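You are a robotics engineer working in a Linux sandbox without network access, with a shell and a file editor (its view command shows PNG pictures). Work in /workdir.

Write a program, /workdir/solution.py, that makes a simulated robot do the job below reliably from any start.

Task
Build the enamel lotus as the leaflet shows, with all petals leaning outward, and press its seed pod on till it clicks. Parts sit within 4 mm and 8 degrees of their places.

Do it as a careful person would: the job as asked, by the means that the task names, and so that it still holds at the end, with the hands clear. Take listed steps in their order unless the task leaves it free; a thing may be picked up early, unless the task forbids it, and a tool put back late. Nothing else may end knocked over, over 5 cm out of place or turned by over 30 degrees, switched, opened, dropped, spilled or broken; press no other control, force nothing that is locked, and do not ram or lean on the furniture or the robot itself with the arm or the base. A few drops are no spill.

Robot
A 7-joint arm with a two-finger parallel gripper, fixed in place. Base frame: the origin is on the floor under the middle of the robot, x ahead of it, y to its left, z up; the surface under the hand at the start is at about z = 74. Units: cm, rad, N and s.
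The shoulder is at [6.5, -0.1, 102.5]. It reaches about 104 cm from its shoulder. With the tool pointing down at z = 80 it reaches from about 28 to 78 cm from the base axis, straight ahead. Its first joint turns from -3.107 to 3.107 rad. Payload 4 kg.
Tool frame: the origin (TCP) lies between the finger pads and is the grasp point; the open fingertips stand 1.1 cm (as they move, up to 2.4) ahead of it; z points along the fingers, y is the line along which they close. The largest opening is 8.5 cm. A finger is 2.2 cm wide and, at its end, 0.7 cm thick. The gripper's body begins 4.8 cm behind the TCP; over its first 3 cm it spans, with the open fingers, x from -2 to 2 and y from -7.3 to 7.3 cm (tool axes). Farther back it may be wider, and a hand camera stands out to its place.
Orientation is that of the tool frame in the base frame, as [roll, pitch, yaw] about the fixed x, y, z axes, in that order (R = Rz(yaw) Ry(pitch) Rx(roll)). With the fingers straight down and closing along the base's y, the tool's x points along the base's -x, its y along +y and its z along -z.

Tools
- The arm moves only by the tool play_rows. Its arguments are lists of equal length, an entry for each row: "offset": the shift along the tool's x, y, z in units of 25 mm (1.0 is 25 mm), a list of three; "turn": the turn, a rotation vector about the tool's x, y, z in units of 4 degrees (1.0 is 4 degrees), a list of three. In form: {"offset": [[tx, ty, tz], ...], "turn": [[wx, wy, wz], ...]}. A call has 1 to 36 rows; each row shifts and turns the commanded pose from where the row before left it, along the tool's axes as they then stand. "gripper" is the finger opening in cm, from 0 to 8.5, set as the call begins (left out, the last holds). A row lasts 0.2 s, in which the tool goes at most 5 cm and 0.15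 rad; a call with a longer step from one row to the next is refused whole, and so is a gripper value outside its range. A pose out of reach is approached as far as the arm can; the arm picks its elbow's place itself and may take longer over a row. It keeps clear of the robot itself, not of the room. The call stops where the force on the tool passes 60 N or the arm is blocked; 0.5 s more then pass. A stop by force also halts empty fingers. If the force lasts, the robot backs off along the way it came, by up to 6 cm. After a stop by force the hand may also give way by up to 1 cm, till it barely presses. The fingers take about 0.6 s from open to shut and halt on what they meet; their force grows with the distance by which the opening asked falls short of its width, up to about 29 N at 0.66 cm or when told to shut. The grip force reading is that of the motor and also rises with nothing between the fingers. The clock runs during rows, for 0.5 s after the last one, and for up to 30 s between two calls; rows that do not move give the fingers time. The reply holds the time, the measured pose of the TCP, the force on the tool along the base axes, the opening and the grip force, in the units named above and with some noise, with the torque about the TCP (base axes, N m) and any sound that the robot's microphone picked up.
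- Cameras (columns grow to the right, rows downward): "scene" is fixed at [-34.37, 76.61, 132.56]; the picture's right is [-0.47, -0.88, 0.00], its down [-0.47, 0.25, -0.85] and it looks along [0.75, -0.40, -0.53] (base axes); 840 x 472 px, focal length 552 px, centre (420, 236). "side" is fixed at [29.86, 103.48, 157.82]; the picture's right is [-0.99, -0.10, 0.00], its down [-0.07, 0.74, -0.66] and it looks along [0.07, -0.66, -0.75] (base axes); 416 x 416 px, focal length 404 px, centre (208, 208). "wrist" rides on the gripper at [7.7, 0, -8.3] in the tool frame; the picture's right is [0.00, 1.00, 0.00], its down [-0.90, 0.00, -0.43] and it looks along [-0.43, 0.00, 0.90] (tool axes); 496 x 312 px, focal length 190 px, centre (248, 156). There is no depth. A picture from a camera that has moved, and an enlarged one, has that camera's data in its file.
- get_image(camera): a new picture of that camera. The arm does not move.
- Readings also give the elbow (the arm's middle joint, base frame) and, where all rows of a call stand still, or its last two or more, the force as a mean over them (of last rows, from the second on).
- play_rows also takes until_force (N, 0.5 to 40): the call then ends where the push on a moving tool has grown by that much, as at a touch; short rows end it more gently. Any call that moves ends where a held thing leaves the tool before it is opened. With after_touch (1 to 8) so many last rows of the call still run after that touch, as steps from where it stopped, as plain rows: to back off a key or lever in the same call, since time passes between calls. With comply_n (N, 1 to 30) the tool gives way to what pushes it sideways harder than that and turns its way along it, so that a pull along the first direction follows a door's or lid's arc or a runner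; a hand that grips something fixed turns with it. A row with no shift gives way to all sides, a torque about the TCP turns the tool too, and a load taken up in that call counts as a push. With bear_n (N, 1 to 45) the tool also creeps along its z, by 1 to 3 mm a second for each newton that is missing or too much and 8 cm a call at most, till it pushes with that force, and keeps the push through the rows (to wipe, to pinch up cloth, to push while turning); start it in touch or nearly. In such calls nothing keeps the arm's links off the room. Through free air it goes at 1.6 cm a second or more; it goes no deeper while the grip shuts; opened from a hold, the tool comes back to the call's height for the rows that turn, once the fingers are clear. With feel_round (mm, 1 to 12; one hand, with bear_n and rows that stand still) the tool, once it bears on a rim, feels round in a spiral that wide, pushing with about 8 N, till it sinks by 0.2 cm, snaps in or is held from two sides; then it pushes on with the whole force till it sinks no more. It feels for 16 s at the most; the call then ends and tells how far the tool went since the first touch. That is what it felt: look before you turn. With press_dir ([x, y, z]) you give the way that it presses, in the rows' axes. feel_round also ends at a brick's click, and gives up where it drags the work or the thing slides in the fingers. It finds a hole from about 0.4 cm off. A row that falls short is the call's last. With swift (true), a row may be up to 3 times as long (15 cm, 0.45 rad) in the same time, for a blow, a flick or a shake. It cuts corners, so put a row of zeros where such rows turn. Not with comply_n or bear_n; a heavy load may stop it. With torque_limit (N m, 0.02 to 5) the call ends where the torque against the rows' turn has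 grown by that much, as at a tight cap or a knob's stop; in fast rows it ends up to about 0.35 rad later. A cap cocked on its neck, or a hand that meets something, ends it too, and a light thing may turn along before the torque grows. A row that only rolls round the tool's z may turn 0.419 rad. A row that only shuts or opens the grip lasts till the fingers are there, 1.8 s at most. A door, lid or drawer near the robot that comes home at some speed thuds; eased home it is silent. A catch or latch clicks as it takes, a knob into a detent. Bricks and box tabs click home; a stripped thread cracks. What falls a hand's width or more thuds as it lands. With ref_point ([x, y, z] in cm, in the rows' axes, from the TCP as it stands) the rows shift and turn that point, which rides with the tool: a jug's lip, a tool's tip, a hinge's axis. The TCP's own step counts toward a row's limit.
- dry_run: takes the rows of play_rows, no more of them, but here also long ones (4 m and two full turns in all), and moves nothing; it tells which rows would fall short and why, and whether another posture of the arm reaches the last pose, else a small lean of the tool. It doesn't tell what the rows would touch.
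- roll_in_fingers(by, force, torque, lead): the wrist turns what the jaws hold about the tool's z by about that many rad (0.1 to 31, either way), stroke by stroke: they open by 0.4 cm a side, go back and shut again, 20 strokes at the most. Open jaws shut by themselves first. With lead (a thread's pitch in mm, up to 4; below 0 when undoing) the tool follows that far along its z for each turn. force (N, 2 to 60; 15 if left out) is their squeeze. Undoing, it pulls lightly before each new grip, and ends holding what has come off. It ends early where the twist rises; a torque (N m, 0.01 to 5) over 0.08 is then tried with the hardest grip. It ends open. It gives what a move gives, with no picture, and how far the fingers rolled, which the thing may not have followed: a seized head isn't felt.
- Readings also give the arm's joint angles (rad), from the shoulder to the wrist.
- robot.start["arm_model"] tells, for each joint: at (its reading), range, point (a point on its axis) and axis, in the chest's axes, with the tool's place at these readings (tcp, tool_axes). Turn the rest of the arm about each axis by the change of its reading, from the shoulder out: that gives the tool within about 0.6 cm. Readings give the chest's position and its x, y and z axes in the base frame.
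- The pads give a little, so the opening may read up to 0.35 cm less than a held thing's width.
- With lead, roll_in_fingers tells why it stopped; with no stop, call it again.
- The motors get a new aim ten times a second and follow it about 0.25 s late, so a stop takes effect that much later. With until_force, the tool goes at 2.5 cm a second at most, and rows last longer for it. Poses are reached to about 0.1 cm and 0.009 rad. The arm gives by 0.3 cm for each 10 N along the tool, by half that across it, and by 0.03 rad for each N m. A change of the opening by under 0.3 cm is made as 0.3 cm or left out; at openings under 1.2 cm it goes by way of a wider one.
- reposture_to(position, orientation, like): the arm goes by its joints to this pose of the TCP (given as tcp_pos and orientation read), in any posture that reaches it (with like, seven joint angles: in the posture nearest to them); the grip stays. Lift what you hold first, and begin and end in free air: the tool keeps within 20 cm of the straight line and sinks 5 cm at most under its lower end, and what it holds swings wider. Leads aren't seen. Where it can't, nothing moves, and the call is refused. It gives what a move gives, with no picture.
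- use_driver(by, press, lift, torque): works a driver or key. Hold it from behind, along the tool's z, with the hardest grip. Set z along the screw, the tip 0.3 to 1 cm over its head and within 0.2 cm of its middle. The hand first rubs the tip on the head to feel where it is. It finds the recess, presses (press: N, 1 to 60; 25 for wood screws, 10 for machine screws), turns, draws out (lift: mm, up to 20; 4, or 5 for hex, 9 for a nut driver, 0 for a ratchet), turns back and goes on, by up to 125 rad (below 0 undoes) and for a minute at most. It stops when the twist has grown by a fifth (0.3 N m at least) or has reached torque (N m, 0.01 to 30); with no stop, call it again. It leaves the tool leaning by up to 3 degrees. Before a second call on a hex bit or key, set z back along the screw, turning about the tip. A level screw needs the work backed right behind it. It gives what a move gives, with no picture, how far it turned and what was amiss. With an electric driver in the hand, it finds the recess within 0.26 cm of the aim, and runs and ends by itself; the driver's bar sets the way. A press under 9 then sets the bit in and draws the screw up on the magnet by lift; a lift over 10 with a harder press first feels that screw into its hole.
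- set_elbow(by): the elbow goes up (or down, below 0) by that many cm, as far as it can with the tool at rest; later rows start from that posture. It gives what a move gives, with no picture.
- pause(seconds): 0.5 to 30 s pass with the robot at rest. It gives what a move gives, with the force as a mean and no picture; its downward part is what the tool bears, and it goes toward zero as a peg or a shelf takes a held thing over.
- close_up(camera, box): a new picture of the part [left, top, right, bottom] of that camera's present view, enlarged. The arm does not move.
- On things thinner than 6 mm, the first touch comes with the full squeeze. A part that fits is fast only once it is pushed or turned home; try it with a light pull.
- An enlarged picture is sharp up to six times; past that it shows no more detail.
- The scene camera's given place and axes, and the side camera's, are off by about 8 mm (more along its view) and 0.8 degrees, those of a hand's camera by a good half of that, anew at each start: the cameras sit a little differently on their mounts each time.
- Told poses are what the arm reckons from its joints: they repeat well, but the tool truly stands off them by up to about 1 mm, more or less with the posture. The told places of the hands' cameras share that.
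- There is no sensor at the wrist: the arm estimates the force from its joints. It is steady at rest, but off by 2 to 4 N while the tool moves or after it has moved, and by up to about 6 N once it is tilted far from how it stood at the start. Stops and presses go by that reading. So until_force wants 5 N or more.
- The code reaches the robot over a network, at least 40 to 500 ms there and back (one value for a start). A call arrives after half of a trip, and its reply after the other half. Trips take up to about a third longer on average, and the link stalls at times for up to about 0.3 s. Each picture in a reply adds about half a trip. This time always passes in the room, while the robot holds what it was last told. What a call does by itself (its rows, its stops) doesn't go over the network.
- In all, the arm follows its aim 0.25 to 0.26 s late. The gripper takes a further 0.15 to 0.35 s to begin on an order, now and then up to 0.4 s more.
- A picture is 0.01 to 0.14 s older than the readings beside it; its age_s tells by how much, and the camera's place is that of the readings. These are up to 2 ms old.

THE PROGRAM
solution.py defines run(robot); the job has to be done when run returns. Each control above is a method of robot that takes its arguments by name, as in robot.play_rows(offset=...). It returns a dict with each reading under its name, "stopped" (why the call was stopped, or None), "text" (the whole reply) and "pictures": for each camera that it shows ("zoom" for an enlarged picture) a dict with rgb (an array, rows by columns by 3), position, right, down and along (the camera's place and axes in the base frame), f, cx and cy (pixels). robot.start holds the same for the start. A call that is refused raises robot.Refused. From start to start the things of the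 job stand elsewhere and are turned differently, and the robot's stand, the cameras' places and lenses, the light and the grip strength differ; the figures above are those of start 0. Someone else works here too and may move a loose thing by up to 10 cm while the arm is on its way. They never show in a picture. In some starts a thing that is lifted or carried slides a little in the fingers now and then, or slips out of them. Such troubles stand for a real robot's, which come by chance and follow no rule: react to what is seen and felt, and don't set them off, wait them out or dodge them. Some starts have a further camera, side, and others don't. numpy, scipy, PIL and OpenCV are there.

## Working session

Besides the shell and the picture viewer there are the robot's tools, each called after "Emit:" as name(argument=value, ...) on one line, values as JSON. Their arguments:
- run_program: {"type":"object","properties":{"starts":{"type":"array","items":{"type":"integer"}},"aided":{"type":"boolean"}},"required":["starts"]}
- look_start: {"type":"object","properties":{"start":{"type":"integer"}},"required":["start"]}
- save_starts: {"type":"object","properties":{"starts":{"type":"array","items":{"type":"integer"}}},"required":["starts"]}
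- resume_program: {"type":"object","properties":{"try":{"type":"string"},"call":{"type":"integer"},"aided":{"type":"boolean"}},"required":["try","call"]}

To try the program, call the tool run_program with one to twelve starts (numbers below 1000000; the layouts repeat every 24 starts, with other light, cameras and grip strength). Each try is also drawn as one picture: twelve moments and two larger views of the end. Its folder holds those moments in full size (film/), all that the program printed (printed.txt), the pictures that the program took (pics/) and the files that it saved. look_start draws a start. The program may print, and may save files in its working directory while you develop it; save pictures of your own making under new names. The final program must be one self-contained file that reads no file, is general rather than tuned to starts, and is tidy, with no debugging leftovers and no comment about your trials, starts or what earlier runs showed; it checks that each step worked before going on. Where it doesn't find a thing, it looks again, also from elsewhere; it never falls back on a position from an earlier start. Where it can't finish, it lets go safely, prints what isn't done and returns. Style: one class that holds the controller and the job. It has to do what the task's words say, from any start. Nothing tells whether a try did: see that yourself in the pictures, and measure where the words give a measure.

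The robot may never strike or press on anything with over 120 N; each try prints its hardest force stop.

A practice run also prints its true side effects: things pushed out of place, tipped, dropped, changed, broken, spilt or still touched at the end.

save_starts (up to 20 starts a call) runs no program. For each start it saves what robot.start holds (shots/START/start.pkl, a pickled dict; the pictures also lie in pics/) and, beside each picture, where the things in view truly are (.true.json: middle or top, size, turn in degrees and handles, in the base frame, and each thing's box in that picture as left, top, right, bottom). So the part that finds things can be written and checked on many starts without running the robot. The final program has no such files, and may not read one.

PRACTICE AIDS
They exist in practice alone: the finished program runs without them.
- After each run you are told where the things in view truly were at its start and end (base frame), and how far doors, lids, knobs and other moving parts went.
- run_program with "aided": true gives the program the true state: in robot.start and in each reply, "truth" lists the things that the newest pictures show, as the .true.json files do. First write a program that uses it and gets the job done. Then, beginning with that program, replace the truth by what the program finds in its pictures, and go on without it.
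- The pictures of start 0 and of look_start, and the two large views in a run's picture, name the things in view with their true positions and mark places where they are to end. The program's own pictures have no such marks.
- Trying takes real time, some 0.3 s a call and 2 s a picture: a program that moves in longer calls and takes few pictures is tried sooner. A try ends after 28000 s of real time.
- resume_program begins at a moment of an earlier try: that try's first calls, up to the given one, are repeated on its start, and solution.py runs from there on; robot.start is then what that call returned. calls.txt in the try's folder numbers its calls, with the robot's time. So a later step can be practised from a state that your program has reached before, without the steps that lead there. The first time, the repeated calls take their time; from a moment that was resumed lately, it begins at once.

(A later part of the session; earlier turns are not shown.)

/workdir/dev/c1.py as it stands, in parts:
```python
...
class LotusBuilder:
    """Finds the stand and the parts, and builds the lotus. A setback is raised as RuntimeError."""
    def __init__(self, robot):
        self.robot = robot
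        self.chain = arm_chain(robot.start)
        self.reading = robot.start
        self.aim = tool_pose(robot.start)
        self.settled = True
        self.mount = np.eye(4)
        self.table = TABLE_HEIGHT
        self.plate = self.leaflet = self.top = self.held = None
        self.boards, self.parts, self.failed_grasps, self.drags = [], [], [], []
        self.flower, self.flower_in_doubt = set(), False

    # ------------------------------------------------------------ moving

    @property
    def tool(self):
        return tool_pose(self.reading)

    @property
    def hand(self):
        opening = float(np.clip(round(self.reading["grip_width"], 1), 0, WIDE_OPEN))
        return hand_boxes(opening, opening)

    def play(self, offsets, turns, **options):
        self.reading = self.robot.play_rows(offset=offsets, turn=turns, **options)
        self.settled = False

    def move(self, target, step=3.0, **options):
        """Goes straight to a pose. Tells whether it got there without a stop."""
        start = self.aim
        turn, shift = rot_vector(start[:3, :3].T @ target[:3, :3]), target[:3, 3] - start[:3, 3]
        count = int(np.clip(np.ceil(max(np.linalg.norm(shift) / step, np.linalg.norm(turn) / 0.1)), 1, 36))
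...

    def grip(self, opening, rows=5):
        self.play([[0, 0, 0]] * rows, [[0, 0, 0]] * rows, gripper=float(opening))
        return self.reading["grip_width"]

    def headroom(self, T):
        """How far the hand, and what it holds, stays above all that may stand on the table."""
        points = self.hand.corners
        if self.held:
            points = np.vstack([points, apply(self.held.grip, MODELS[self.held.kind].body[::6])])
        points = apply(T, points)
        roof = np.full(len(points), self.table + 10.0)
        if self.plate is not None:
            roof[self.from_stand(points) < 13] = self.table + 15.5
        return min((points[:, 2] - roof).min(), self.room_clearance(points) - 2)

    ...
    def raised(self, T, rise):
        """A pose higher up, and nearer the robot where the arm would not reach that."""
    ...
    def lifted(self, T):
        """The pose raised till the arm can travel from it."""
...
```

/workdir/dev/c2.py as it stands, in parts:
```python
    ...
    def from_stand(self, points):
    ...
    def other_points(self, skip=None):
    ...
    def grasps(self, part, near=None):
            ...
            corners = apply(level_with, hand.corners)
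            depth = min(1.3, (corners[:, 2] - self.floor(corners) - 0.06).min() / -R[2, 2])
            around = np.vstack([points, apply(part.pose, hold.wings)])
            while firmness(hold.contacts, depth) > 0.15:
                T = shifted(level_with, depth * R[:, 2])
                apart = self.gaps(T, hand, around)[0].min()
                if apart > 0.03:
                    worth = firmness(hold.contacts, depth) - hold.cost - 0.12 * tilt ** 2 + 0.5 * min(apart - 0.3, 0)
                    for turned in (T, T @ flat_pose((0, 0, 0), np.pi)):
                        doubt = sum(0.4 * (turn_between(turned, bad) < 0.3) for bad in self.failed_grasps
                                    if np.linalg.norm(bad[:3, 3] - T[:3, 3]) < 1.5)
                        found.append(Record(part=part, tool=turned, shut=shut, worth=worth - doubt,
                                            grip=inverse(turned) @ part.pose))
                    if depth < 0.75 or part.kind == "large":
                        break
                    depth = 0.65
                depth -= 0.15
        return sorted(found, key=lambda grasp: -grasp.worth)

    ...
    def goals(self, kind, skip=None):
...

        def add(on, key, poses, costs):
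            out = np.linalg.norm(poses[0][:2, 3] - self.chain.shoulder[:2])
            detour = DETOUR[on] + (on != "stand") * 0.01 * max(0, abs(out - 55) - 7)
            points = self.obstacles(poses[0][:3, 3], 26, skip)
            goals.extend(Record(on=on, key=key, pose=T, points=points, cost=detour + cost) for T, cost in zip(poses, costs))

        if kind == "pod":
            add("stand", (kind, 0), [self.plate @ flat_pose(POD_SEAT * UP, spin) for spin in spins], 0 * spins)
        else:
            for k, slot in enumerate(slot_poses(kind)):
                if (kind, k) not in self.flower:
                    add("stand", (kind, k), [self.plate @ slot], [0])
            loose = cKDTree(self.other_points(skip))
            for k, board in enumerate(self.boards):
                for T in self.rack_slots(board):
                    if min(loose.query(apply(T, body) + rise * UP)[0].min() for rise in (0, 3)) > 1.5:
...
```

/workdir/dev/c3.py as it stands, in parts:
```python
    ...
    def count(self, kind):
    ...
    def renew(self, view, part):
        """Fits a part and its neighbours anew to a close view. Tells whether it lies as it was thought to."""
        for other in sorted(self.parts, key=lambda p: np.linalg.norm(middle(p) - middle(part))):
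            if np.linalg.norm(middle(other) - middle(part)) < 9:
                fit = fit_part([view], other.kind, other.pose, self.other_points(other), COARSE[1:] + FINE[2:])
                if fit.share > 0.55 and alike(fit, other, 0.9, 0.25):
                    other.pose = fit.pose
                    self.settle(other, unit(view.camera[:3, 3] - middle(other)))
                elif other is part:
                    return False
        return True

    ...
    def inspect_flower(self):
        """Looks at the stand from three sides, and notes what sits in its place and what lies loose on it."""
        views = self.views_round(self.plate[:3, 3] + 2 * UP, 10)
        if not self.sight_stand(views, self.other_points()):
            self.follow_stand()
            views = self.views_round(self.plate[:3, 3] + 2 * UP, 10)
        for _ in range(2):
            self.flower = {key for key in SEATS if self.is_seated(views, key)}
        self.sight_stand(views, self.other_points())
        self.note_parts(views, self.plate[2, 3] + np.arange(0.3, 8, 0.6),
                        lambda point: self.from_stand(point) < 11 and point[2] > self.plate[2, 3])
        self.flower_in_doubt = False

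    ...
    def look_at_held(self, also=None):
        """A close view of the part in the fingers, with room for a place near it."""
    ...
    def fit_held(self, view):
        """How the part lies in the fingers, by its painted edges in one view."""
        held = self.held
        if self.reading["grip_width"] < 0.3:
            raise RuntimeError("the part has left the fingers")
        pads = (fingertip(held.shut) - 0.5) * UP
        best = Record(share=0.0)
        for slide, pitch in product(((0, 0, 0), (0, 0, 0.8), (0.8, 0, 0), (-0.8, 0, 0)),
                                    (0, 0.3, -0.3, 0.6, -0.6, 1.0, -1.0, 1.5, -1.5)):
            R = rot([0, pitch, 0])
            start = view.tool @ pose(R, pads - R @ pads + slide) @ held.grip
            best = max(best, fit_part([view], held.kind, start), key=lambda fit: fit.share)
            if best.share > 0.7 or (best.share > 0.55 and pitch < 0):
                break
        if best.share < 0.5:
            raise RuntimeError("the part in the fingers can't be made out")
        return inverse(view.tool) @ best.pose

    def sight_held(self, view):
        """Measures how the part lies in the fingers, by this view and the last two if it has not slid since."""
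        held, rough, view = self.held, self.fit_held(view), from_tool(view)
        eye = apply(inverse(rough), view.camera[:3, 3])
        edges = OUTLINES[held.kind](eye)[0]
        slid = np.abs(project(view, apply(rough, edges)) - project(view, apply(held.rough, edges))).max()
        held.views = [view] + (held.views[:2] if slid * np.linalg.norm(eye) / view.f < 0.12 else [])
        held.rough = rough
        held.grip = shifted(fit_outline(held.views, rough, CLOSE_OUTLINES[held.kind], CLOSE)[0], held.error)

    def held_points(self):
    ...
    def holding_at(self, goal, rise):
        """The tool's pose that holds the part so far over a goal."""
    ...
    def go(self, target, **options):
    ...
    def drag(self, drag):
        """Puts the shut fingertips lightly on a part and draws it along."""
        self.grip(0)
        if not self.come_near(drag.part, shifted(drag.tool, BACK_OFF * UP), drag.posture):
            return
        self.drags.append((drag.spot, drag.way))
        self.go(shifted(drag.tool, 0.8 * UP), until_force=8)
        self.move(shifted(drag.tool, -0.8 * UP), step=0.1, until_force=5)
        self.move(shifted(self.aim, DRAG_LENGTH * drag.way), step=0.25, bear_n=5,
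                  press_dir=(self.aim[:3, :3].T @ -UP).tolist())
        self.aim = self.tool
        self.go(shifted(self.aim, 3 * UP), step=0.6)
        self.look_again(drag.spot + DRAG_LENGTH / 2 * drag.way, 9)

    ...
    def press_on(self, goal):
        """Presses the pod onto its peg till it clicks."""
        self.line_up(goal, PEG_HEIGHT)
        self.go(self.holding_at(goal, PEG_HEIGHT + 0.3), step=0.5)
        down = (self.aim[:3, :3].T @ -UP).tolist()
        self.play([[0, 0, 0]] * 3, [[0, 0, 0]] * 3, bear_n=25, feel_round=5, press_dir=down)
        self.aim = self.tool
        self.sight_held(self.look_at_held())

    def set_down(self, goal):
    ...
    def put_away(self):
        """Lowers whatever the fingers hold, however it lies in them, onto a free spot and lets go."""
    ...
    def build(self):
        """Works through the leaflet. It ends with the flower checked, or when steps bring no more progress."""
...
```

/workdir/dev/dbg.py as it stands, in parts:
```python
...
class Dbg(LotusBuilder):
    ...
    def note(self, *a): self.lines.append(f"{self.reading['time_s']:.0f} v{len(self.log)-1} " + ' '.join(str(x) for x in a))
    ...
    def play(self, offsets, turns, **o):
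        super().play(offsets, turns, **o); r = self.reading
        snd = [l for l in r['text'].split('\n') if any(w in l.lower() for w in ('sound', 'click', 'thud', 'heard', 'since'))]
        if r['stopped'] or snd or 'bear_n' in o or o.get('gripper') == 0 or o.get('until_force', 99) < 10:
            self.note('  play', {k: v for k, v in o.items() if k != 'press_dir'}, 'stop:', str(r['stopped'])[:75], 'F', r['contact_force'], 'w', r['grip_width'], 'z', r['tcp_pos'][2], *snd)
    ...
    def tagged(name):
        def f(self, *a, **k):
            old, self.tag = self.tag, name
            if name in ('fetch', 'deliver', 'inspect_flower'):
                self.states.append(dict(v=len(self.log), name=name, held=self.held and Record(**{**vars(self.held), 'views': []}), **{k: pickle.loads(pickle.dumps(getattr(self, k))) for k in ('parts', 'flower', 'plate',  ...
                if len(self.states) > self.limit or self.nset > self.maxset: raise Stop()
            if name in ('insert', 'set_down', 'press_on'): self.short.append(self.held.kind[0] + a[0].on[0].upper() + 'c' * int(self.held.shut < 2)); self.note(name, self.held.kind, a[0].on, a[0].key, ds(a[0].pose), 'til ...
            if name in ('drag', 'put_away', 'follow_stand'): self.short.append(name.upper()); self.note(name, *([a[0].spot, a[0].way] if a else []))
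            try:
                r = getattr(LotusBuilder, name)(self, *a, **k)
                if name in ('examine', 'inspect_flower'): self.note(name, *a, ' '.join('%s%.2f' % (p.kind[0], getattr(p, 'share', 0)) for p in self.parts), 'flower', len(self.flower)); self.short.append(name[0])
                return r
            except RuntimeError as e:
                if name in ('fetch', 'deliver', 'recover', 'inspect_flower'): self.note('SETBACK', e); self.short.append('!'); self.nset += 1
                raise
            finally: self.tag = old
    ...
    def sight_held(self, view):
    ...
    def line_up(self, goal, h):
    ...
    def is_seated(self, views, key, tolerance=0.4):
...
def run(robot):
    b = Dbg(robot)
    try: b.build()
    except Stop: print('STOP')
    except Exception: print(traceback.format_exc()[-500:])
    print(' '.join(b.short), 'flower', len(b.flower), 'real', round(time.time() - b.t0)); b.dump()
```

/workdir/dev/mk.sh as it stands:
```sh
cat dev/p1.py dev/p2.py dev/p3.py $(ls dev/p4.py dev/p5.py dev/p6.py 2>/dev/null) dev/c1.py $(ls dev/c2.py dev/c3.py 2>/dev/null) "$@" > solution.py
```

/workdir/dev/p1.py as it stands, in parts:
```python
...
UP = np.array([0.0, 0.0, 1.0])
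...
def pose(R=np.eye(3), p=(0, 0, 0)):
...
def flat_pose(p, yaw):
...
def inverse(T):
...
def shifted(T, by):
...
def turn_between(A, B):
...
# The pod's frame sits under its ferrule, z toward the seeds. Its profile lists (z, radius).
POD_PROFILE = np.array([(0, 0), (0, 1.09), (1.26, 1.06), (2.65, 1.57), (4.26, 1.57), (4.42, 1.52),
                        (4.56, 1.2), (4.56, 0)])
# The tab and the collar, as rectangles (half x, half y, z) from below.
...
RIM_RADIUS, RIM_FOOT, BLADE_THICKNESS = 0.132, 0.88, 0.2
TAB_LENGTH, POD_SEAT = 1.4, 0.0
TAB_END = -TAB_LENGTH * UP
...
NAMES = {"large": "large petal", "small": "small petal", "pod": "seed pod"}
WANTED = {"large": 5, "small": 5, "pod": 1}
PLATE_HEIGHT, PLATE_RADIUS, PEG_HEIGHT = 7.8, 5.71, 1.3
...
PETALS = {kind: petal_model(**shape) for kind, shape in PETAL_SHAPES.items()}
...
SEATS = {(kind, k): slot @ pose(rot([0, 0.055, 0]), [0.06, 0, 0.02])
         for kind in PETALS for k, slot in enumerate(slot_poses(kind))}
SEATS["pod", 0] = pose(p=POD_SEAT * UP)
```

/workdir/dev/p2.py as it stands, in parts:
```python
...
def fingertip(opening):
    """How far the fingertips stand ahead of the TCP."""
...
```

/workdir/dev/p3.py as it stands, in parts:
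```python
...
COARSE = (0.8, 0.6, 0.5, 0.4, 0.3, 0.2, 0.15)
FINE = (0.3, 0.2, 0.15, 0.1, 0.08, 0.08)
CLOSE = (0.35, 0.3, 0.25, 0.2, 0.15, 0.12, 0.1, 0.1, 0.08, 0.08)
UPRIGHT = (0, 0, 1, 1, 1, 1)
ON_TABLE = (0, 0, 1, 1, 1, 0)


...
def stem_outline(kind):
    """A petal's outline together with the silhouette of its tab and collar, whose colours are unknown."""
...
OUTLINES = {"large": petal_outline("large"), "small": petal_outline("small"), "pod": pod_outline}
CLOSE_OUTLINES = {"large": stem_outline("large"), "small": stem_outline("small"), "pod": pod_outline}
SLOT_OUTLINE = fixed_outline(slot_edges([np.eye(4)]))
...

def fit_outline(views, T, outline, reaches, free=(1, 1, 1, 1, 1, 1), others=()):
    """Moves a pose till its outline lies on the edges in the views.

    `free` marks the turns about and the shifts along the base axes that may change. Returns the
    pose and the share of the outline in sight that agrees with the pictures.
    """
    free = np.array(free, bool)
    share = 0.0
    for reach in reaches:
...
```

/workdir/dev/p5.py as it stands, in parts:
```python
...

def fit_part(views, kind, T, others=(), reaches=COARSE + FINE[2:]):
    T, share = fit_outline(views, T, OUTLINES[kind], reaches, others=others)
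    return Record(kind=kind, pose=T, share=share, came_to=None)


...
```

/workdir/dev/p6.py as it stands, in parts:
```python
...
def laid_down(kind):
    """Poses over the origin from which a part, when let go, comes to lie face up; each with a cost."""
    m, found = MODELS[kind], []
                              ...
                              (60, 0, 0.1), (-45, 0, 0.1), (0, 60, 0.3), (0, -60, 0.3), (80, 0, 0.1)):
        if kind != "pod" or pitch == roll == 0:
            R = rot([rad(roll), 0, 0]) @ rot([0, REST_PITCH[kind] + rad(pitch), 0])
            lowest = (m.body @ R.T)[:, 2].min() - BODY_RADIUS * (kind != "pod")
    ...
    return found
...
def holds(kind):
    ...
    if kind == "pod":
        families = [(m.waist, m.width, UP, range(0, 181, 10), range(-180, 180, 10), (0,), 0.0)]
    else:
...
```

View /workdir/v/a.png

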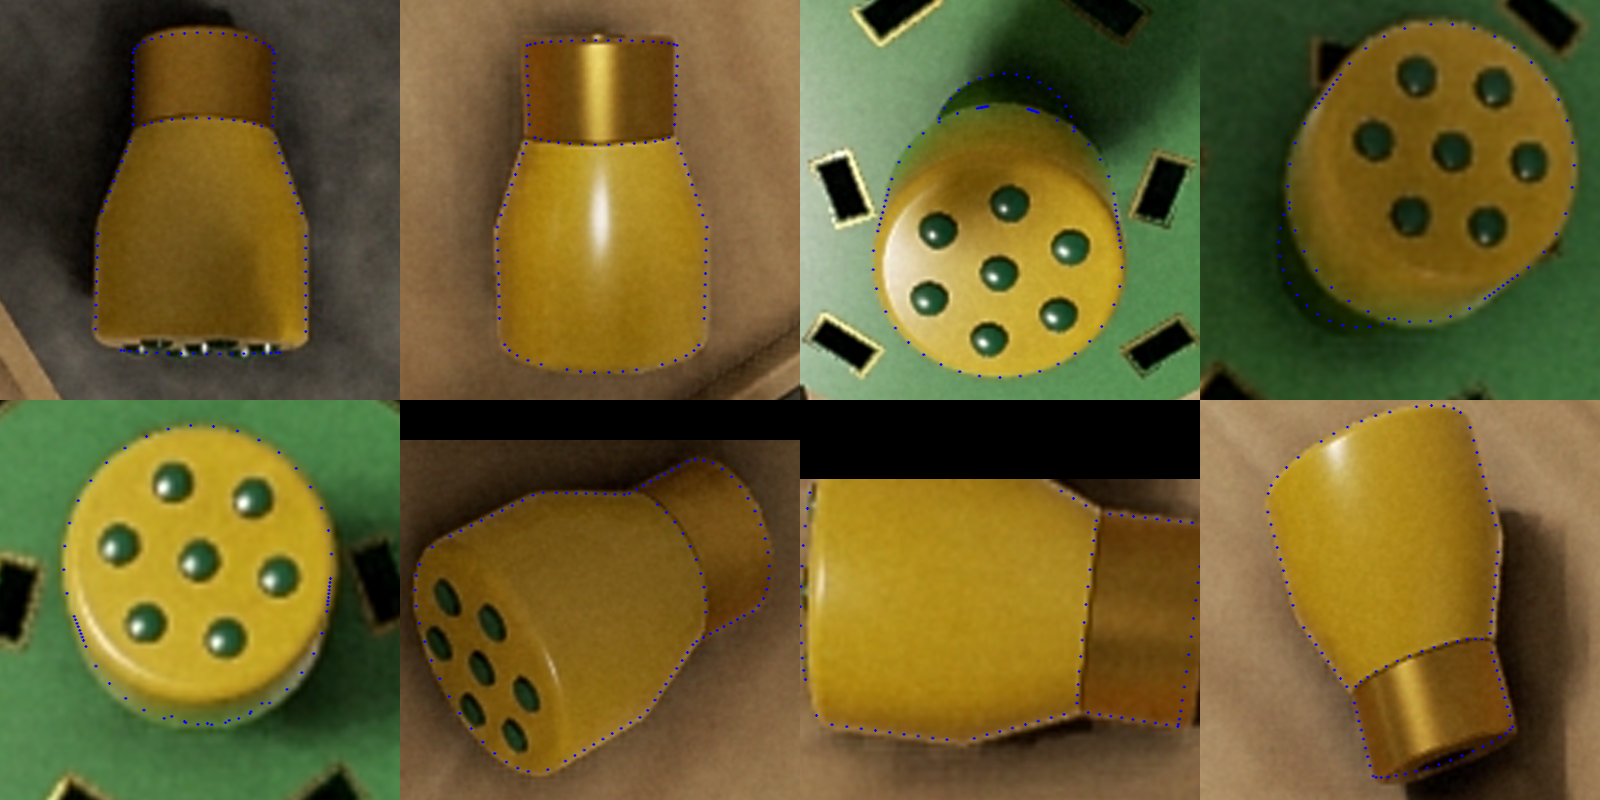

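```bash
cd /workdir; python - <<'E'
import re
def sub(f,a,b,n=1):
    s=open(f).read(); assert s.count(a)>=1,(f,a); assert n is None or s.count(a)==n,(f,a,s.count(a)); open(f,'w').write(s.replace(a,b))
sub('dev/p1.py','''POD_PROFILE = np.array([(0, 0), (0, 1.09), (1.26, 1.06), (2.65, 1.57), (4.26, 1.57), (4.42, 1.52),
                        (4.56, 1.2), (4.56, 0)])''','''POD_PROFILE = np.array([(0, 0), (0, 1.1), (1.28, 1.08), (2.65, 1.585), (4.26, 1.585), (4.42, 1.53),
                        (4.56, 1.2), (4.56, 0)])''')
sub('dev/p1.py','TAB_LENGTH, POD_SEAT = 1.4, 0.0','TAB_LENGTH = 1.4')
sub('dev/p1.py','SEATS["pod", 0] = pose(p=POD_SEAT * UP)','SEATS["pod", 0] = pose()')
sub('dev/c2.py','flat_pose(POD_SEAT * UP, spin)','flat_pose((0, 0, 0), spin)')
sub('dev/p3.py','''UPRIGHT = (0, 0, 1, 1, 1, 1)
ON_TABLE = (0, 0, 1, 1, 1, 0)
''','''ANYHOW = (1, 1, 1, 1, 1, 1)
UPRIGHT = (0, 0, 1, 1, 1, 1)
ON_TABLE = (0, 0, 1, 1, 1, 0)
SLIDING = (0, 0, 0, 1, 1, 1)
''')
sub('dev/p3.py','free=(1, 1, 1, 1, 1, 1)','free=ANYHOW')
sub('dev/p5.py','''def fit_part(views, kind, T, others=(), reaches=COARSE + FINE[2:]):
    T, share = fit_outline(views, T, OUTLINES[kind], reaches, others=others)''','''def fit_part(views, kind, T, others=(), reaches=COARSE + FINE[2:], free=ANYHOW):
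    T, share = fit_outline(views, T, OUTLINES[kind], reaches, free, others)''')
sub('dev/p6.py','if kind != "pod" or pitch == roll == 0:','if kind != "pod" or (roll == 0 and abs(pitch) <= 30):')
sub('dev/p6.py','''        families = [(m.waist, m.width, UP, range(0, 181, 10), range(-180, 180, 10), (0,), 0.0)]''',
'''        families = [(m.waist, m.width, UP, range(0, 121, 10), range(-180, 180, 10), (0,), 0.0),
                    (m.waist - 0.6 * UP, m.width, UP, range(130, 181, 10), range(-180, 180, 10), (0,), 0.0)]''')
sub('dev/c2.py','''                    for turned in (T, T @ flat_pose((0, 0, 0), np.pi)):
                        doubt''','''                    for turned in (T, T @ flat_pose((0, 0, 0), np.pi)):
                        if near is not None and turn_between(turned, near) > 1:
                            continue
                        doubt''')
sub('dev/c1.py','roof[self.from_stand(points) < 13]','roof[self.from_stand(points) < 17]')
sub('dev/c1.py','''        self.flower, self.flower_in_doubt = set(), False
''','''        self.flower, self.flower_in_doubt, self.clicked = set(), False, False
''')
sub('dev/c3.py','''                fit = fit_part([view], other.kind, other.pose, self.other_points(other), COARSE[1:] + FINE[2:])
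''','''                fit = fit_part([view], other.kind, other.pose, self.other_points(other), COARSE[1:] + FINE[2:],
                               UPRIGHT if other.kind == "pod" else ANYHOW)
''')
sub('dev/c3.py','''        pads = (fingertip(held.shut) - 0.5) * UP
        best = Record(share=0.0)
''','''        if held.kind == "pod":  # One view tells its tilt less well than the way it lay before.
            fit = fit_part([view], held.kind, view.tool @ held.grip, free=SLIDING)
            if fit.share > 0.5:
                return inverse(view.tool) @ fit.pose
        pads = (fingertip(held.shut) - 0.5) * UP
        best = Record(share=0.0)
''')
sub('dev/c3.py','''        held.grip = shifted(fit_outline(held.views, rough, CLOSE_OUTLINES[held.kind], CLOSE)[0], held.error)
''','''        if held.kind in PETALS:
            held.grip = shifted(fit_outline(held.views, rough, STEM_OUTLINES[held.kind], CLOSE)[0], held.error)
        else:
            held.grip = rough
''')
sub('dev/p3.py','CLOSE_OUTLINES = {"large": stem_outline("large"), "small": stem_outline("small"), "pod": pod_outline}','STEM_OUTLINES = {kind: stem_outline(kind) for kind in PETALS}')
sub('dev/c3.py','step=0.25, bear_n=5,','step=0.25, bear_n=9,')
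sub('dev/c3.py','''        self.line_up(goal, PEG_HEIGHT)
        self.go(self.holding_at(goal, PEG_HEIGHT + 0.3), step=0.5)
        down = (self.aim[:3, :3].T @ -UP).tolist()
        self.play([[0, 0, 0]] * 3, [[0, 0, 0]] * 3, bear_n=25, feel_round=5, press_dir=down)
        self.aim = self.tool
        self.sight_held(self.look_at_held())
''','''        for force in (25, 32, 40):
            self.line_up(goal, PEG_HEIGHT)
            self.go(self.holding_at(goal, PEG_HEIGHT + 0.3), step=0.5)
            self.stay(3, bear_n=force, feel_round=5, press_dir=self.down)
            self.aim = self.tool
            self.clicked = any(sound in self.sounds for sound in ("snap", "click"))
            if self.clicked:
                return
            self.go(shifted(self.aim, 1.5 * UP), step=0.3, until_force=10)
        raise RuntimeError("the seed pod does not click")
''')
sub('dev/c3.py','''step=0.25, bear_n=9,
                  press_dir=(self.aim[:3, :3].T @ -UP).tolist())''','step=0.25, bear_n=9, press_dir=self.down)')
sub('dev/c1.py','''    def play(self, offsets''','''    @property
    def down(self):
        """Straight down, in the tool's axes."""
        return (-self.aim[2, :3]).tolist()

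    @property
    def sounds(self):
        return self.reading["text"].partition("heard:")[2]

    def play(self, offsets''')
sub('dev/c1.py','''    def grip(self, opening, rows=5):
        self.play([[0, 0, 0]] * rows, [[0, 0, 0]] * rows, gripper=float(opening))
''','''    def stay(self, rows, **options):
        self.play([[0, 0, 0]] * rows, [[0, 0, 0]] * rows, **options)

    def grip(self, opening):
        self.stay(5, gripper=float(opening))
''')
sub('dev/c3.py','''self.flower = {key for key in SEATS if self.is_seated(views, key)}''','''self.flower = {key for key in SEATS if (key[0] in PETALS or self.clicked) and self.is_seated(views, key)}''')
s=open('dev/c3.py').read()
s+='''
    def finish(self):
        """Lets go of anything still held, takes the hand clear and tells what is not done."""
        try:
            if self.held:
                self.put_away()
            self.move(self.raised(self.lifted(self.aim), 8))
        except (RuntimeError, self.robot.Refused) as setback:
            print(f"The hand could not be taken clear: {setback}.")
        missing = [f"{count} x {NAMES[kind]}" for kind in WANTED
                   if (count := WANTED[kind] - sum(key[0] == kind for key in self.flower))]
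        print(f"Not in place: {', '.join(missing)}." if missing else "The lotus is built and its pod has clicked.")


def run(robot):
    builder = LotusBuilder(robot)
    try:
        builder.build()
    except (RuntimeError, robot.Refused) as setback:
        print(f"Giving up: {setback}.")
    builder.finish()
'''
open('dev/c3.py','w').write(s)
sub('dev/dbg.py',"""            if name in ('drag', 'put_away', 'follow_stand'): self.short""","""            if name in ('drag', 'put_away', 'follow_stand'): self.nset += .5; self.short""")
sub('dev/dbg.py',"""    except Exception: print(traceback.format_exc()[-500:])
""","""    except Exception: print(traceback.format_exc()[-500:])
    else: b.finish()
""")
sub('dev/dbg.py',"""        if r['stopped'] or snd""","""        if 'feel_round' in o: self.note(list(r), repr(r['text']))
        if r['stopped'] or snd""")
E
grep -n "POD_SEAT\|CLOSE_OUTLINES" dev/*.py | grep -v "_old"; sh dev/mk.sh dev/dbg.py; python -c "import solution"; python --version
```

```text
dev/t8.py:9:        c=CLOSE_OUTLINES[kind](eye); k=~c[3].any(1); return [a[k] for a in c]
dev/t9.py:10:    S,s2=fit_outline([view],T,CLOSE_OUTLINES[kind],(.35,.3,.25,.2,.15,.12,.1,.1,.08,.08))
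dev/t9.py:12:        c=CLOSE_OUTLINES[kind](eye); k=~c[3].any(1); return [a[k] for a in c]
Python 3.13.15
```

Emit:
run_program(starts=[1,15,3,0], aided=true)

```text
start 1: the program ran to its end; ended at 1542 s after 898 calls; force stops 0; side effects: none; picture: runs/020_start1/film.png
truly, at the start (base frame, cm): lotus stand middle [50.4, 27.8, 78.5], turned 94.0 degrees; large petal middle [12.7, 57.5, 74.3], turned -148.0 degrees; large petal middle [25.7, 48.9, 76.1], turned 108.0 degrees; large petal middle [42.3, 60.0, 74.8], turned 101.0 degrees; large petal middle [20.9, 67.2, 74.7], turned 106.0 degrees; large petal middle [35.2, 48.5, 75.0], turned 144.0 degrees; small petal middle [57.0, 14.4, 75.3], turned -85.0 degrees; small petal middle [70.7, 27.6, 75.3], turned 123.0 degrees; small petal middle [64.4, 4.8, 75.8], turned 74.0 degrees; small petal middle [73.7, 9.7, 76.0], turned -72.0 degrees; small petal middle [79.0, 19.1, 75.3], turned -138.0 degrees; seed pod middle [84.3, 11.3, 76.4], turned -60.0 degrees
truly, at the end (base frame, cm): lotus stand middle [50.4, 27.8, 78.5], turned 94.0 degrees; large petal middle [44.9, 23.3, 83.7], turned -140.0 degrees; large petal middle [53.0, 21.2, 83.7], turned -68.0 degrees; large petal middle [57.5, 28.3, 83.7], turned 4.0 degrees; large petal middle [44.4, 31.7, 83.7], turned 148.0 degrees; large petal middle [52.2, 34.8, 83.7], turned 76.0 degrees; small petal middle [8.1, 60.9, 74.5], turned 2.0 degrees; small petal middle [49.0, 31.5, 84.4], turned 112.0 degrees; small petal middle [46.5, 27.6, 84.4], turned -176.0 degrees; small petal middle [49.5, 24.0, 84.4], turned -104.0 degrees; small petal middle [53.4, 30.4, 84.4], turned 40.0 degrees; seed pod middle [84.3, 11.3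, 76.4], turned -60.0 degrees; large petal board middle [28.7, 54.6, 75.2], turned -38.0 degrees
Setback: the stand is not where it was.
Setback: the stand is not where it was.
Setback: the fingers did not close on the small petal.
Setback: the hand did not get where it was sent.
Setback: the hand did not get where it was sent.
Setback: the hand did not get where it was sent.
STOP
e e lS ! lT e i lS lS ! lT e i lS lTc e lS i sS sR sS sR sS e ! sTc e sR sS e e 0 DRAG e sTc e ! e 0 DRAG ! 0 DRAG ? e 0 0 DRAG ! flower 9 real 957

start 15: the program ran to its end; ended at 1331 s after 735 calls; force stops 0; side effects: none; picture: runs/020_start15/film.png
truly, at the start (base frame, cm): lotus stand middle [29.8, 38.3, 78.5], turned 151.0 degrees; large petal middle [5.3, 58.9, 74.7], turned -76.0 degrees; large petal middle [16.9, 59.7, 76.1], turned -135.0 degrees; large petal middle [16.4, 51.2, 76.2], turned 56.0 degrees; large petal middle [34.8, 63.5, 75.0], turned 117.0 degrees; large petal middle [19.1, 79.4, 75.0], turned -112.0 degrees; small petal middle [60.9, 6.5, 75.8], turned 48.0 degrees; small petal middle [79.1, 19.1, 75.3], turned 141.0 degrees; small petal middle [61.7, 34.2, 75.3], turned -143.0 degrees; small petal middle [68.4, 30.9, 75.4], turned 56.0 degrees; small petal middle [50.0, 15.1, 74.8], turned -5.0 degrees; seed pod middle [66.5, 24.5, 76.4], turned 114.0 degrees; small petal board middle [63.0, 20.5, 75.2], turned -46.0 degrees
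truly, at the end (base frame, cm): lotus stand middle [29.8, 38.3, 78.5], turned 152.0 degrees; large petal middle [30.8, 31.3, 83.7], turned -82.0 degrees; large petal middle [24.9, 43.5, 83.7], turned 134.0 degrees; large petal middle [23.4, 35.2, 83.7], turned -154.0 degrees; large petal middle [36.9, 37.1, 83.7], turned -10.0 degrees; large petal middle [33.2, 44.6, 83.7], turned 62.0 degrees; small petal middle [28.0, 34.9, 84.4], turned -118.0 degrees; small petal middle [32.6, 35.5, 84.4], turned -46.0 degrees; small petal middle [29.3, 42.2, 84.4], turned 98.0 degrees; small petal middle [26.0, 39.1, 84.4], turned 170.0 degrees; small petal middle [33.4, 40.1, 84.4], turned 26.0 degrees; seed pod middle [29.8, 38.3, 84.1], turned -59.0 degrees; small petal board middle [63.0, 20.5, 75.2], turned -46.0 degrees
Setback: the seed pod does not click.
The lotus is built and its pod has clicked.
e e lS lS lS lS lS i sS sS sR sS sR sS sTc e sRx sS i pE ? e pS ! pS i flower 11 real 911

start 3: the program ran to its end; ended at 1011 s after 618 calls; force stops 0; side effects: lt inner1 is still touched; picture: runs/020_start3/film.png
truly, at the start (base frame, cm): lotus stand middle [42.1, 26.5, 78.5], turned 57.0 degrees; large petal middle [34.5, 54.8, 75.0], turned -122.0 degrees; large petal middle [21.8, 65.5, 75.2], turned -30.0 degrees; large petal middle [24.9, 43.5, 75.2], turned -165.0 degrees; large petal middle [8.3, 54.9, 75.2], turned -55.0 degrees; large petal middle [29.5, 60.5, 74.7], turned 54.0 degrees; small petal middle [64.6, 28.7, 75.2], turned -34.0 degrees; small petal middle [62.4, 22.0, 76.2], turned 164.0 degrees; small petal middle [49.2, 10.0, 74.6], turned -28.0 degrees; small petal middle [77.9, 16.5, 74.5], turned -37.0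 degrees; small petal middle [66.4, 17.7, 76.1], turned 27.0 degrees; seed pod middle [68.7, 3.6, 76.4], turned -18.0 degrees; small petal board middle [63.8, 12.9, 75.2], turned -57.0 degrees
truly, at the end (base frame, cm): lotus stand middle [42.1, 26.5, 78.5], turned 57.0 degrees; large petal middle [47.6, 31.0, 83.7], turned 39.0 degrees; large petal middle [48.1, 22.7, 83.7], turned -33.0 degrees; large petal middle [35.0, 26.1, 83.7], turned -177.0 degrees; large petal middle [40.3, 19.6, 83.7], turned -105.0 degrees; large petal middle [39.5, 33.2, 83.7], turned 111.0 degrees; small petal middle [43.1, 30.3, 84.4], turned 75.0 degrees; small petal middle [-26.2, 48.9, 138.0], turned 122.0 degrees; small petal middle [49.2, 10.0, 74.6], turned -28.0 degrees; small petal middle [77.9, 16.5, 74.5], turned -37.0 degrees; small petal middle [43.5, 22.9, 84.4], turned -69.0 degrees; seed pod middle [69.0, 4.2, 76.4], turned 46.0 degrees
solution.py:1679: UserWarning: Gimbal lock detected. Setting third angle to zero since it is not possible to uniquely determine all angles.
  plan = self.plan(parts)
solution.py:1695: UserWarning: Gimbal lock detected. Setting third angle to zero since it is not possible to uniquely determine all angles.
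  plan = self.plan([part], near=tried)
Setback: the part in the fingers can't be made out.
Setback: no way to a pose: it found no way there; nothing moved.
Setback: no way to a pose: it found no way there; nothing moved.
Setback: no way to a pose: it found no way there; nothing moved.
Setback: no way to a pose: it found no way there; nothing moved.
Setback: no way to a pose: it found no way there; nothing moved.
Setback: no way to a pose: it found no way there; nothing moved.
STOP
e e lS lS lS lR lS lTc e lS i sS sT e sS sTc ! sTc e ! ! ! ! PUT_AWAY ! PUT_AWAY ! flower 7 real 625

start 0: the program ran to its end; ended at 1079 s after 524 calls; force stops 0; side effects: lt outer2 is still touched; picture: runs/020_start0/film.png
truly, at the start (base frame, cm): lotus stand middle [38.8, 32.6, 78.5], turned 101.0 degrees; large petal middle [11.4, 58.5, 74.8], turned -51.0 degrees; large petal middle [33.6, 54.7, 75.2], turned 83.0 degrees; large petal middle [24.3, 48.7, 76.0], turned 20.0 degrees; large petal middle [21.9, 68.0, 75.0], turned -135.0 degrees; large petal middle [27.5, 73.0, 74.5], turned -126.0 degrees; small petal middle [60.0, 13.8, 79.1], turned 46.0 degrees; small petal middle [55.2, 11.5, 75.8], turned 15.0 degrees; small petal middle [64.3, 1.0, 74.7], turned 89.0 degrees; small petal middle [59.5, 7.9, 75.6], turned 11.0 degrees; small petal middle [87.0, 9.1, 74.5], turned -133.0 degrees; seed pod middle [73.4, 21.4, 76.4], turned -140.0 degrees; large petal board middle [26.6, 56.8, 75.2], turned -60.0 degrees
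truly, at the end (base frame, cm): lotus stand middle [38.8, 32.6, 78.5], turned 101.0 degrees; large petal middle [11.4, 58.5, 74.8], turned -51.0 degrees; large petal middle [33.6, 54.7, 75.2], turned 83.0 degrees; large petal middle [45.8, 34.0, 93.8], turned 11.0 degrees; large petal middle [21.9, 68.0, 75.0], turned -136.0 degrees; large petal middle [27.5, 73.0, 74.5], turned -126.0 degrees; small petal middle [60.0, 13.8, 79.1], turned 46.0 degrees; small petal middle [55.2, 11.5, 75.8], turned 15.0 degrees; small petal middle [64.3, 1.0, 74.7], turned 89.0 degrees; small petal middle [59.5, 7.9, 75.6], turned 11.0 degrees; small petal middle [87.0, 9.1, 74.5], turned -133.0 degrees; seed pod middle [73.4, 21.4, 76.4], turned -140.0 degrees; lotus leaflet middle [75.5, 48.3, 87.3], turned -54.0 degrees; large petal board middle [26.6, 56.8, 75.2], turned -60.0 degrees; small petal board middle [71.3, 13.1, 75.2], turned -44.0 degrees
Setback: the stand is not where it was.
Setback: the stand is not where it was.
Setback: the stand is not where it was.
Setback: the stand is not where it was.
Setback: the stand is not where it was.
Setback: the stand is not where it was.
Setback: the stand is not where it was.
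Setback: the stand is not where it was.
STOP
e e ! lT e i ! lT e i ! lT e i ! lT e i ! lT e i ! lT e i ! lT e i ! flower 0 real 596
```

```bash
cd /workdir; head -30 runs/020_start0/notes.txt | cut -c1-200; echo; grep -n "press_on" -A22 runs/020_start15/notes.txt | cut -c1-1100
```

```text
98 v16 examine [26.51 56.82 74.08] 21 l0.83 l0.85 l0.78 l0.78 l0.86 flower 0
128 v19 examine [71.13 13.19 74.08] 21 l0.83 l0.85 l0.78 l0.78 l0.86 s0.80 s0.78 s0.72 s0.84 p0.63 s0.76 flower 0
128 v19 plan large [24.71 48.95 76.19] -> stand shut 5.3 worth 0.73 0.67 tilt 26 grip [ 4.02 -0.    1.87] [-180.  -40. -180.]
144 v20  renew True [ 0.09  0.05 -0.13] 2.7
144 v20  replan large [24.79 49.   76.06] -> stand shut 5.3 worth 0.74 0.65 tilt 13 grip [4.11 0.   1.11] [-180.  -50. -180.]
148 v20   play {'until_force': 8} stop: None F [1.4, -0.3, 0.8] w 6.19 z 77.44
150 v20   play {'gripper': 0.0} stop: None F [1.6, -0.6, 0.5] w 5.21 z 77.43
154 v21   held n1 0.94 tab moved [ 0.03  0.01 -0.04] turn [-0.   0.7  0. ] vs rough [ 0.04  0.   -0.11] err [0. 0. 0.]
166 v22   held n2 0.98 tab moved [ 0. -0.  0.] turn [ 0.  -0.1 -0. ] vs rough [ 0.08 -0.02 -0.13] err [0. 0. 0.]
166 v23 SETBACK the stand is not where it was
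169 v23   play {'gripper': 0.0} stop: None F [0.4, -2.4, 1.5] w 5.21 z 95.78
171 v24   held n3 0.97 tab moved [-0. -0.  0.] turn [0. 0. 0.] vs rough [ 0.08 -0.02 -0.14] err [0. 0. 0.]
186 v25   held n3 0.98 tab moved [-0.01  0.    0.03] turn [-0.1 -0.3  0. ] vs rough [ 0.07 -0.   -0.15] err [0. 0. 0.]
186 v25 set_down large table None [31.04 50.   76.71] [   0.    51.5 -173.4] tilt 1
193 v26   held n3 0.97 tab moved [-0.   -0.    0.02] turn [ 0.1 -0.1  0. ] vs rough [ 0.08 -0.   -0.16] err [0. 0. 0.]
196 v26   play {'until_force': 6} stop: None F [0.5, -0.4, 1.8] w 5.21 z 77.75
222 v29 examine [27.44 49.58 76.19] 8 l0.85 l0.78 l0.86 s0.80 s0.78 s0.72 s0.84 p0.63 s0.76 l0.90 l0.86 flower 0
252 v32 inspect_flower l0.85 l0.78 l0.86 s0.80 s0.78 s0.72 s0.84 p0.63 s0.76 l0.90 l0.86 flower 0
252 v32 plan large [27.4  49.68 75.58] -> stand shut 5.3 worth 0.75 0.66 tilt 0 grip [ 4.11 -0.    1.13] [180. -50. 180.]
274 v33  renew True [ 0.01  0.02 -0.08] 1.0
274 v33  replan large [27.41 49.69 75.5 ] -> stand shut 5.3 worth 0.73 0.63 tilt 1 grip [ 4.11 -0.    1.23] [180. -50. 180.]
277 v33   play {'until_force': 8} stop: None F [1.0, 0.0, 1.1] w 6.15 z 77.11
279 v33   play {'gripper': 0.0} stop: None F [1.0, 0.0, 1.0] w 5.17 z 77.19
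284 v34   held n1 0.97 tab moved [-0.05  0.   -0.  ] turn [ 0.1 -0.  -0.2] vs rough [ 0.08 -0.   -0.19] err [0. 0. 0.]
294 v35   held n2 0.95 tab moved [-0.01  0.01  0.02] turn [-0.2  0.  -0. ] vs rough [ 0.08 -0.03 -0.17] err [0. 0. 0.]
294 v36 SETBACK the stand is not where it was
297 v36   play {'gripper': 0.0} stop: None F [0.8, -0.5, -0.1] w 5.17 z 95.84
298 v37   held n3 0.96 tab moved [0.   0.   0.01] turn [-0.  -0.1  0. ] vs rough [ 0.07 -0.02 -0.14] err [0. 0. 0.]
313 v38   held n3 0.95 tab moved [ 0.    0.   -0.01] turn [-0.1  0.1  0. ] vs rough [ 0.05  0.   -0.12] err [0. 0. 0.]
313 v38 set_down large table None [25.28 52.49 76.06] [  0.   51.5 -53.4] tilt 1

263:1163 v161 press_on pod stand ('pod', 0) [29.78 38.25 81.95] [ 0.   0.  76.9] tilt 0
264-1168 v162   held n3 0.66 tab moved [ 0.   -0.01  0.01] turn [-0. -0.  0.] vs rough [0. 0. 0.] err [0. 0. 0.]
265-1170 v163   held n3 0.62 tab moved [ 0.04  0.01 -0.05] turn [-0. -0. -0.] vs rough [0. 0. 0.] err [0. 0. 0.]
266-1170 v163   slot [0. 0.]
267-1190 v163 ['stopped', 'text', 'time_s', 'tcp_pos', 'orientation', 'contact_force', 'mean force', 'moment', 'grip_width', 'grip_force', 'joint angles', 'elbow', "joints allow a turn about the tool's z of", 'the tool went since the first touch', 'chest position', 'chest axes', 'truth', 'pictures'] "time_s: 1189.5\ntcp_pos: [29.99, 38.5, 87.38]\norientation: [-3.124, 0.033, 1.318]\ncontact_force: [-5.9, -5.2, 5.6]\nmean force: [0.44, -1.34, 6.2]\nmoment: [0.23, 0.47, -0.18]\ngrip_width: 3.15\ngrip_force: 33.7\njoint angles: [0.963, 0.559, -0.063, 1.7, 0.031, 0.922, 0.279]\nelbow: [19.2, 18.01, 138.21]\njoints allow a turn about the tool's z of: [4.363, -3.665]\nthe tool went since the first touch: [0.1, 0.13, 0.01]\nchest position: [-0.02, -0.03, 102.49]\nchest axes: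 [[1.0, 0.0, 0.0002], [0.0, 1.0, 0.0002], [-0.0002, -0.0002, 1.0]]"
268-1190 v163   play {'bear_n': 25, 'feel_round': 5} stop: None F [-5.9, -5.2, 5.6] w 3.15 z 87.38 the tool went since the first touch: [0.1, 0.13, 0.01]
269-1194 v164   held n1 0.58 tab moved [-0.21 -0.05  0.06] turn [ 2.2 -0.8 -0.3] vs rough [0. 0. 0.] err [0. 0. 0.]
270-1196 v165   held n2 0.55 tab moved [-0.02 -0.    0.05] turn [-0.  0. -0.] vs rough [0. 0. 0.] err [0. 0. 0.]
271-1196 v165   slot [0. 0.]
272-1215 v165 ['stopped', 'text', 'time_s', 'tcp_pos', 'orientation', 'contact_force', 'mean force', 'moment', 'grip_width', 'grip_force', 'joint angles', 'elbow', "joints allow a turn about the tool's z of", 'the tool went since the first touch', 'chest position', 'chest axes', 'truth', 'pictures'] "time_s: 1215.0\ntcp_pos: [29.77, 38.53, 87.25]\norientation: [3.108, 0.018, 1.299]\ncontact_force: [-7.7, -11.4, 9.2]\nmean force: [-0.27, -1.51, 5.76]\nmoment: [0.2, 0.28, -0.1]\ngrip_width: 3.15\ngrip_force: 33.7\njoint angles: [1.0, 0.543, -0.058, 1.733, 0.086, 0.878, 0.194]\nelbow: [18.19, 18.01, 138.48]\njoints allow a turn about the tool's z of: [4.363, -3.84]\nthe tool went since the first touch: [0.05, 0.08, -0.08]\nchest position: [-0.02, -0.05, 102.49]\nchest axes: [[1.0, 0.0, 0.0003], [0.0, 1.0, 0.0003], [-0.0003, -0.0003, 1.0]]"
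273-1215 v165   play {'bear_n': 32, 'feel_round': 5} stop: None F [-7.7, -11.4, 9.2] w 3.15 z 87.25 the tool went since the first touch: [0.05, 0.08, -0.08]
274-1219 v166   held n1 0.53 tab moved [-0.27  0.04 -0.09] turn [-2.1 -4.3  0.3] vs rough [0. 0. 0.] err [0. 0. 0.]
275-1222 v167   held n2 0.59 tab moved [ 0.01  0.01 -0.02] turn [ 0.  0. -0.] vs rough [0. 0. 0.] err [0. 0. 0.]
276-1222 v167   slot [0. 0.]
277-1241 v167 ['stopped', 'text', 'time_s', 'tcp_pos', 'orientation', 'contact_force', 'mean force', 'moment', 'grip_width', 'grip_force', 'joint angles', 'elbow', "joints allow a turn about the tool's z of", 'the tool went since the first touch', 'chest position', 'chest axes', 'truth', 'pictures'] "time_s: 1240.8\ntcp_pos: [29.95, 38.3, 87.26]\norientation: [-3.123, -0.065, 1.309]\ncontact_force: [-5.1, 0.7, 7.8]\nmean force: [-0.43, -1.8, 5.48]\nmoment: [0.19, 0.36, -0.13]\ngrip_width: 3.15\ngrip_force: 33.4\njoint angles: [0.897, 0.508, -0.122, 1.806, 0.031, 0.775, 0.288]\nelbow: [19.22, 15.62, 139.31]\njoints allow a turn about the tool's z of: [4.363, -3.665]\nthe tool went since the first touch: [0.1, 0.05, -0.01]\nchest position: [-0.02, -0.03, 102.49]\nchest axes: [[1.0, 0.0, 0.0002], [0.0, 1.0, 0.0001], [-0.0002, -0.0001, 1.0]]"
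278-1241 v167   play {'bear_n': 40, 'feel_round': 5} stop: None F [-5.1, 0.7, 7.8] w 3.15 z 87.26 the tool went since the first touch: [0.1, 0.05, -0.01]
279-1242 v167 SETBACK the seed pod does not click
280-1246 v167   play {'gripper': 0.0} stop: None F [0.7, -0.2, -0.9] w 3.15 z 95.55
281-1247 v168   held n3 0.59 tab moved [ 0.02  0.   -0.06] turn [-0.  0.  0.] vs rough [0. 0. 0.] err [0. 0. 0.]
282-1249 v169   held n3 0.61 tab moved [ 0.02 -0.   -0.01] turn [-0. -0.  0.] vs rough [0. 0. 0.] err [0. 0. 0.]
283-1249 v170   goal [ 0.07 -0.02] 0.2
284:1249 v170 press_on pod stand ('pod', 0) [29.82 38.31 81.95] [ 0.   0.  77.1] tilt 3
285-1254 v171   held n3 0.56 tab moved [-0.12 -0.01 -0.01] turn [ 0.  -1.7 -0.3] vs rough [0. 0. 0.] err [0. 0. 0.]
286-1256 v172   held n3 0.62 tab moved [-0.01  0.   -0.  ] turn [ 0. -0. -0.] vs rough [0. 0. 0.] err [0. 0. 0.]
287-1256 v172   slot [0. 0.]
288-1275 v172 ['stopped', 'text', 'time_s', 'tcp_pos', 'orientation', 'contact_force', 'mean force', 'moment', 'grip_width', 'grip_force', 'joint angles', 'elbow', "joints allow a turn about the tool's z of", 'the tool went since the first touch', 'chest position', 'chest axes', 'truth', 'pictures'] "time_s: 1275.0\ntcp_pos: [29.76, 38.17, 87.23]\norientation: [-3.138, -0.08, 1.311]\ncontact_force: [-0.2, -7.0, 8.6]\nmean force: [-0.27, -0.61, 6.2]\nmoment: [-0.19, -0.26, -0.19]\ngrip_width: 3.15\ngrip_force: 33.9\njoint angles: [0.984, 0.489, -0.009, 1.838, -0.035, 0.74, 0.344]\nelbow: [17.41, 16.2, 139.61]\njoints allow a turn about the tool's z of: [4.363, -3.84]\nthe tool went since the first touch: [-0.08, -0.03, -0.03]\nchest position: [-0.01, -0.05, 102.49]\nchest axes: [[1.0, 0.0, 0.0001], [0.0, 1.0, 0.0003], [-0.0001, -0.0003, 1.0]]"
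289-1275 v172   play {'bear_n': 25, 'feel_round': 5} stop: None F [-0.2, -7.0, 8.6] w 3.15 z 87.23 the tool went since the first touch: [-0.08, -0.03, -0.03]
290-1279 v173   held n3 0.59 tab moved [ 0.07  0.03 -0.08] turn [ 0. -0. -0.] vs rough [0. 0. 0.] err [0. 0. 0.]
291-1282 v174   held n3 0.57 tab moved [-0.01 -0.    0.02] turn [ 0.  0. -0.] vs rough [0. 0. 0.] err [0. 0. 0.]
292-1282 v174   slot [0. 0.]
293-1297 v174 ['stopped', 'text', 'time_s', 'tcp_pos', 'orientation', 'contact_force', 'mean force', 'moment', 'grip_width', 'grip_force', 'joint angles', 'elbow', "joints allow a turn about the tool's z of", 'the tool went since the first touch', 'chest position', 'chest axes', 'heard', 'stopped in row 3', 'truth', 'pictures'] "time_s: 1297.4\ntcp_pos: [29.8, 38.07, 87.09]\norientation: [-3.14, -0.094, 1.338]\ncontact_force: [1.2, -0.3, -0.5]\nmean force: [-0.89, -0.47, 6.38]\nmoment: [-0.06, 0.19, -0.1]\ngrip_width: 3.15\ngrip_force: 34.2\njoint angles: [0.955, 0.485, -0.044, 1.854, -0.021, 0.714, 0.361]\nelbow: [17.79, 15.71, 139.7]\njoints allow a turn about the tool's z of: [4.363, -3.665]\nthe tool went since the first touch: [-0.04, -0.08, -0.14]\nchest position: [0.0, -0.02, 102.49]\nchest axes: [[1.0, 0.0, 0.0], [0.0, 1.0, 0.0001], [0.0, -0.0001, 1.0]]\nheard: snap\nstopped in row 3: it sank and bears again, or is held from two sides; the commanded pose is now the measured one"
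294-1297 v174   play {'bear_n': 32, 'feel_round': 5} stop: stopped in row 3: it sank and bears again, or is held from two sides; the c F [1.2, -0.3, -0.5] w 3.15 z 87.09 the tool went since the first touch: [-0.04, -0.08, -0.14] heard: snap
295-1303 v175   seated ('pod', 0) True 0.66 [0.04 0.02 0.18] [-0.3 -0.4 -0. ]
296-1325 v178   seated ('large', 0) True 0.80 [0.04 0.03 0.  ] [ 0.4 -0.  -0.8]
297-1325 v178   seated ('large', 1) True 0.77 [ 0.03 -0.06 -0.05] [ 0.1  0.1 -0.5]
298-1325 v178   seated ('large', 2) True 0.68 [ 0.01 -0.03 -0.07] [ 0.3  0.1 -1.2]
299-1325 v178   seated ('large', 3) True 0.83 [ 0.02 -0.06 -0.06] [ 0.1 -0.7 -0.9]
300-1325 v178   seated ('large', 4) True 0.75 [ 0.02  0.05 -0.05] [ 0.5 -0.6 -0.6]
301-1325 v178   seated ('small', 0) True 0.64 [ 0.02  0.   -0.07] [0.6 0.8 0.5]
302-1325 v178   seated ('small', 1) True 0.64 [-0.02  0.   -0.01] [ 0.7  1.  -3.3]
303-1325 v178   seated ('small', 2) True 0.63 [-0.04 -0.09 -0.03] [-0.1  1.2  0.7]
304-1325 v178   seated ('small', 3) True 0.58 [-0.09 -0.01 -0.03] [ 0.2  1.9 -0. ]
305-1325 v178   seated ('small', 4) True 0.62 [-0.08  0.03 -0.03] [ 0.4  1.8 -0.1]
306-1325 v178   seated ('pod', 0) True 0.68 [ 0.03 -0.08  0.12] [-2.2 -0.1 -0. ]
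```

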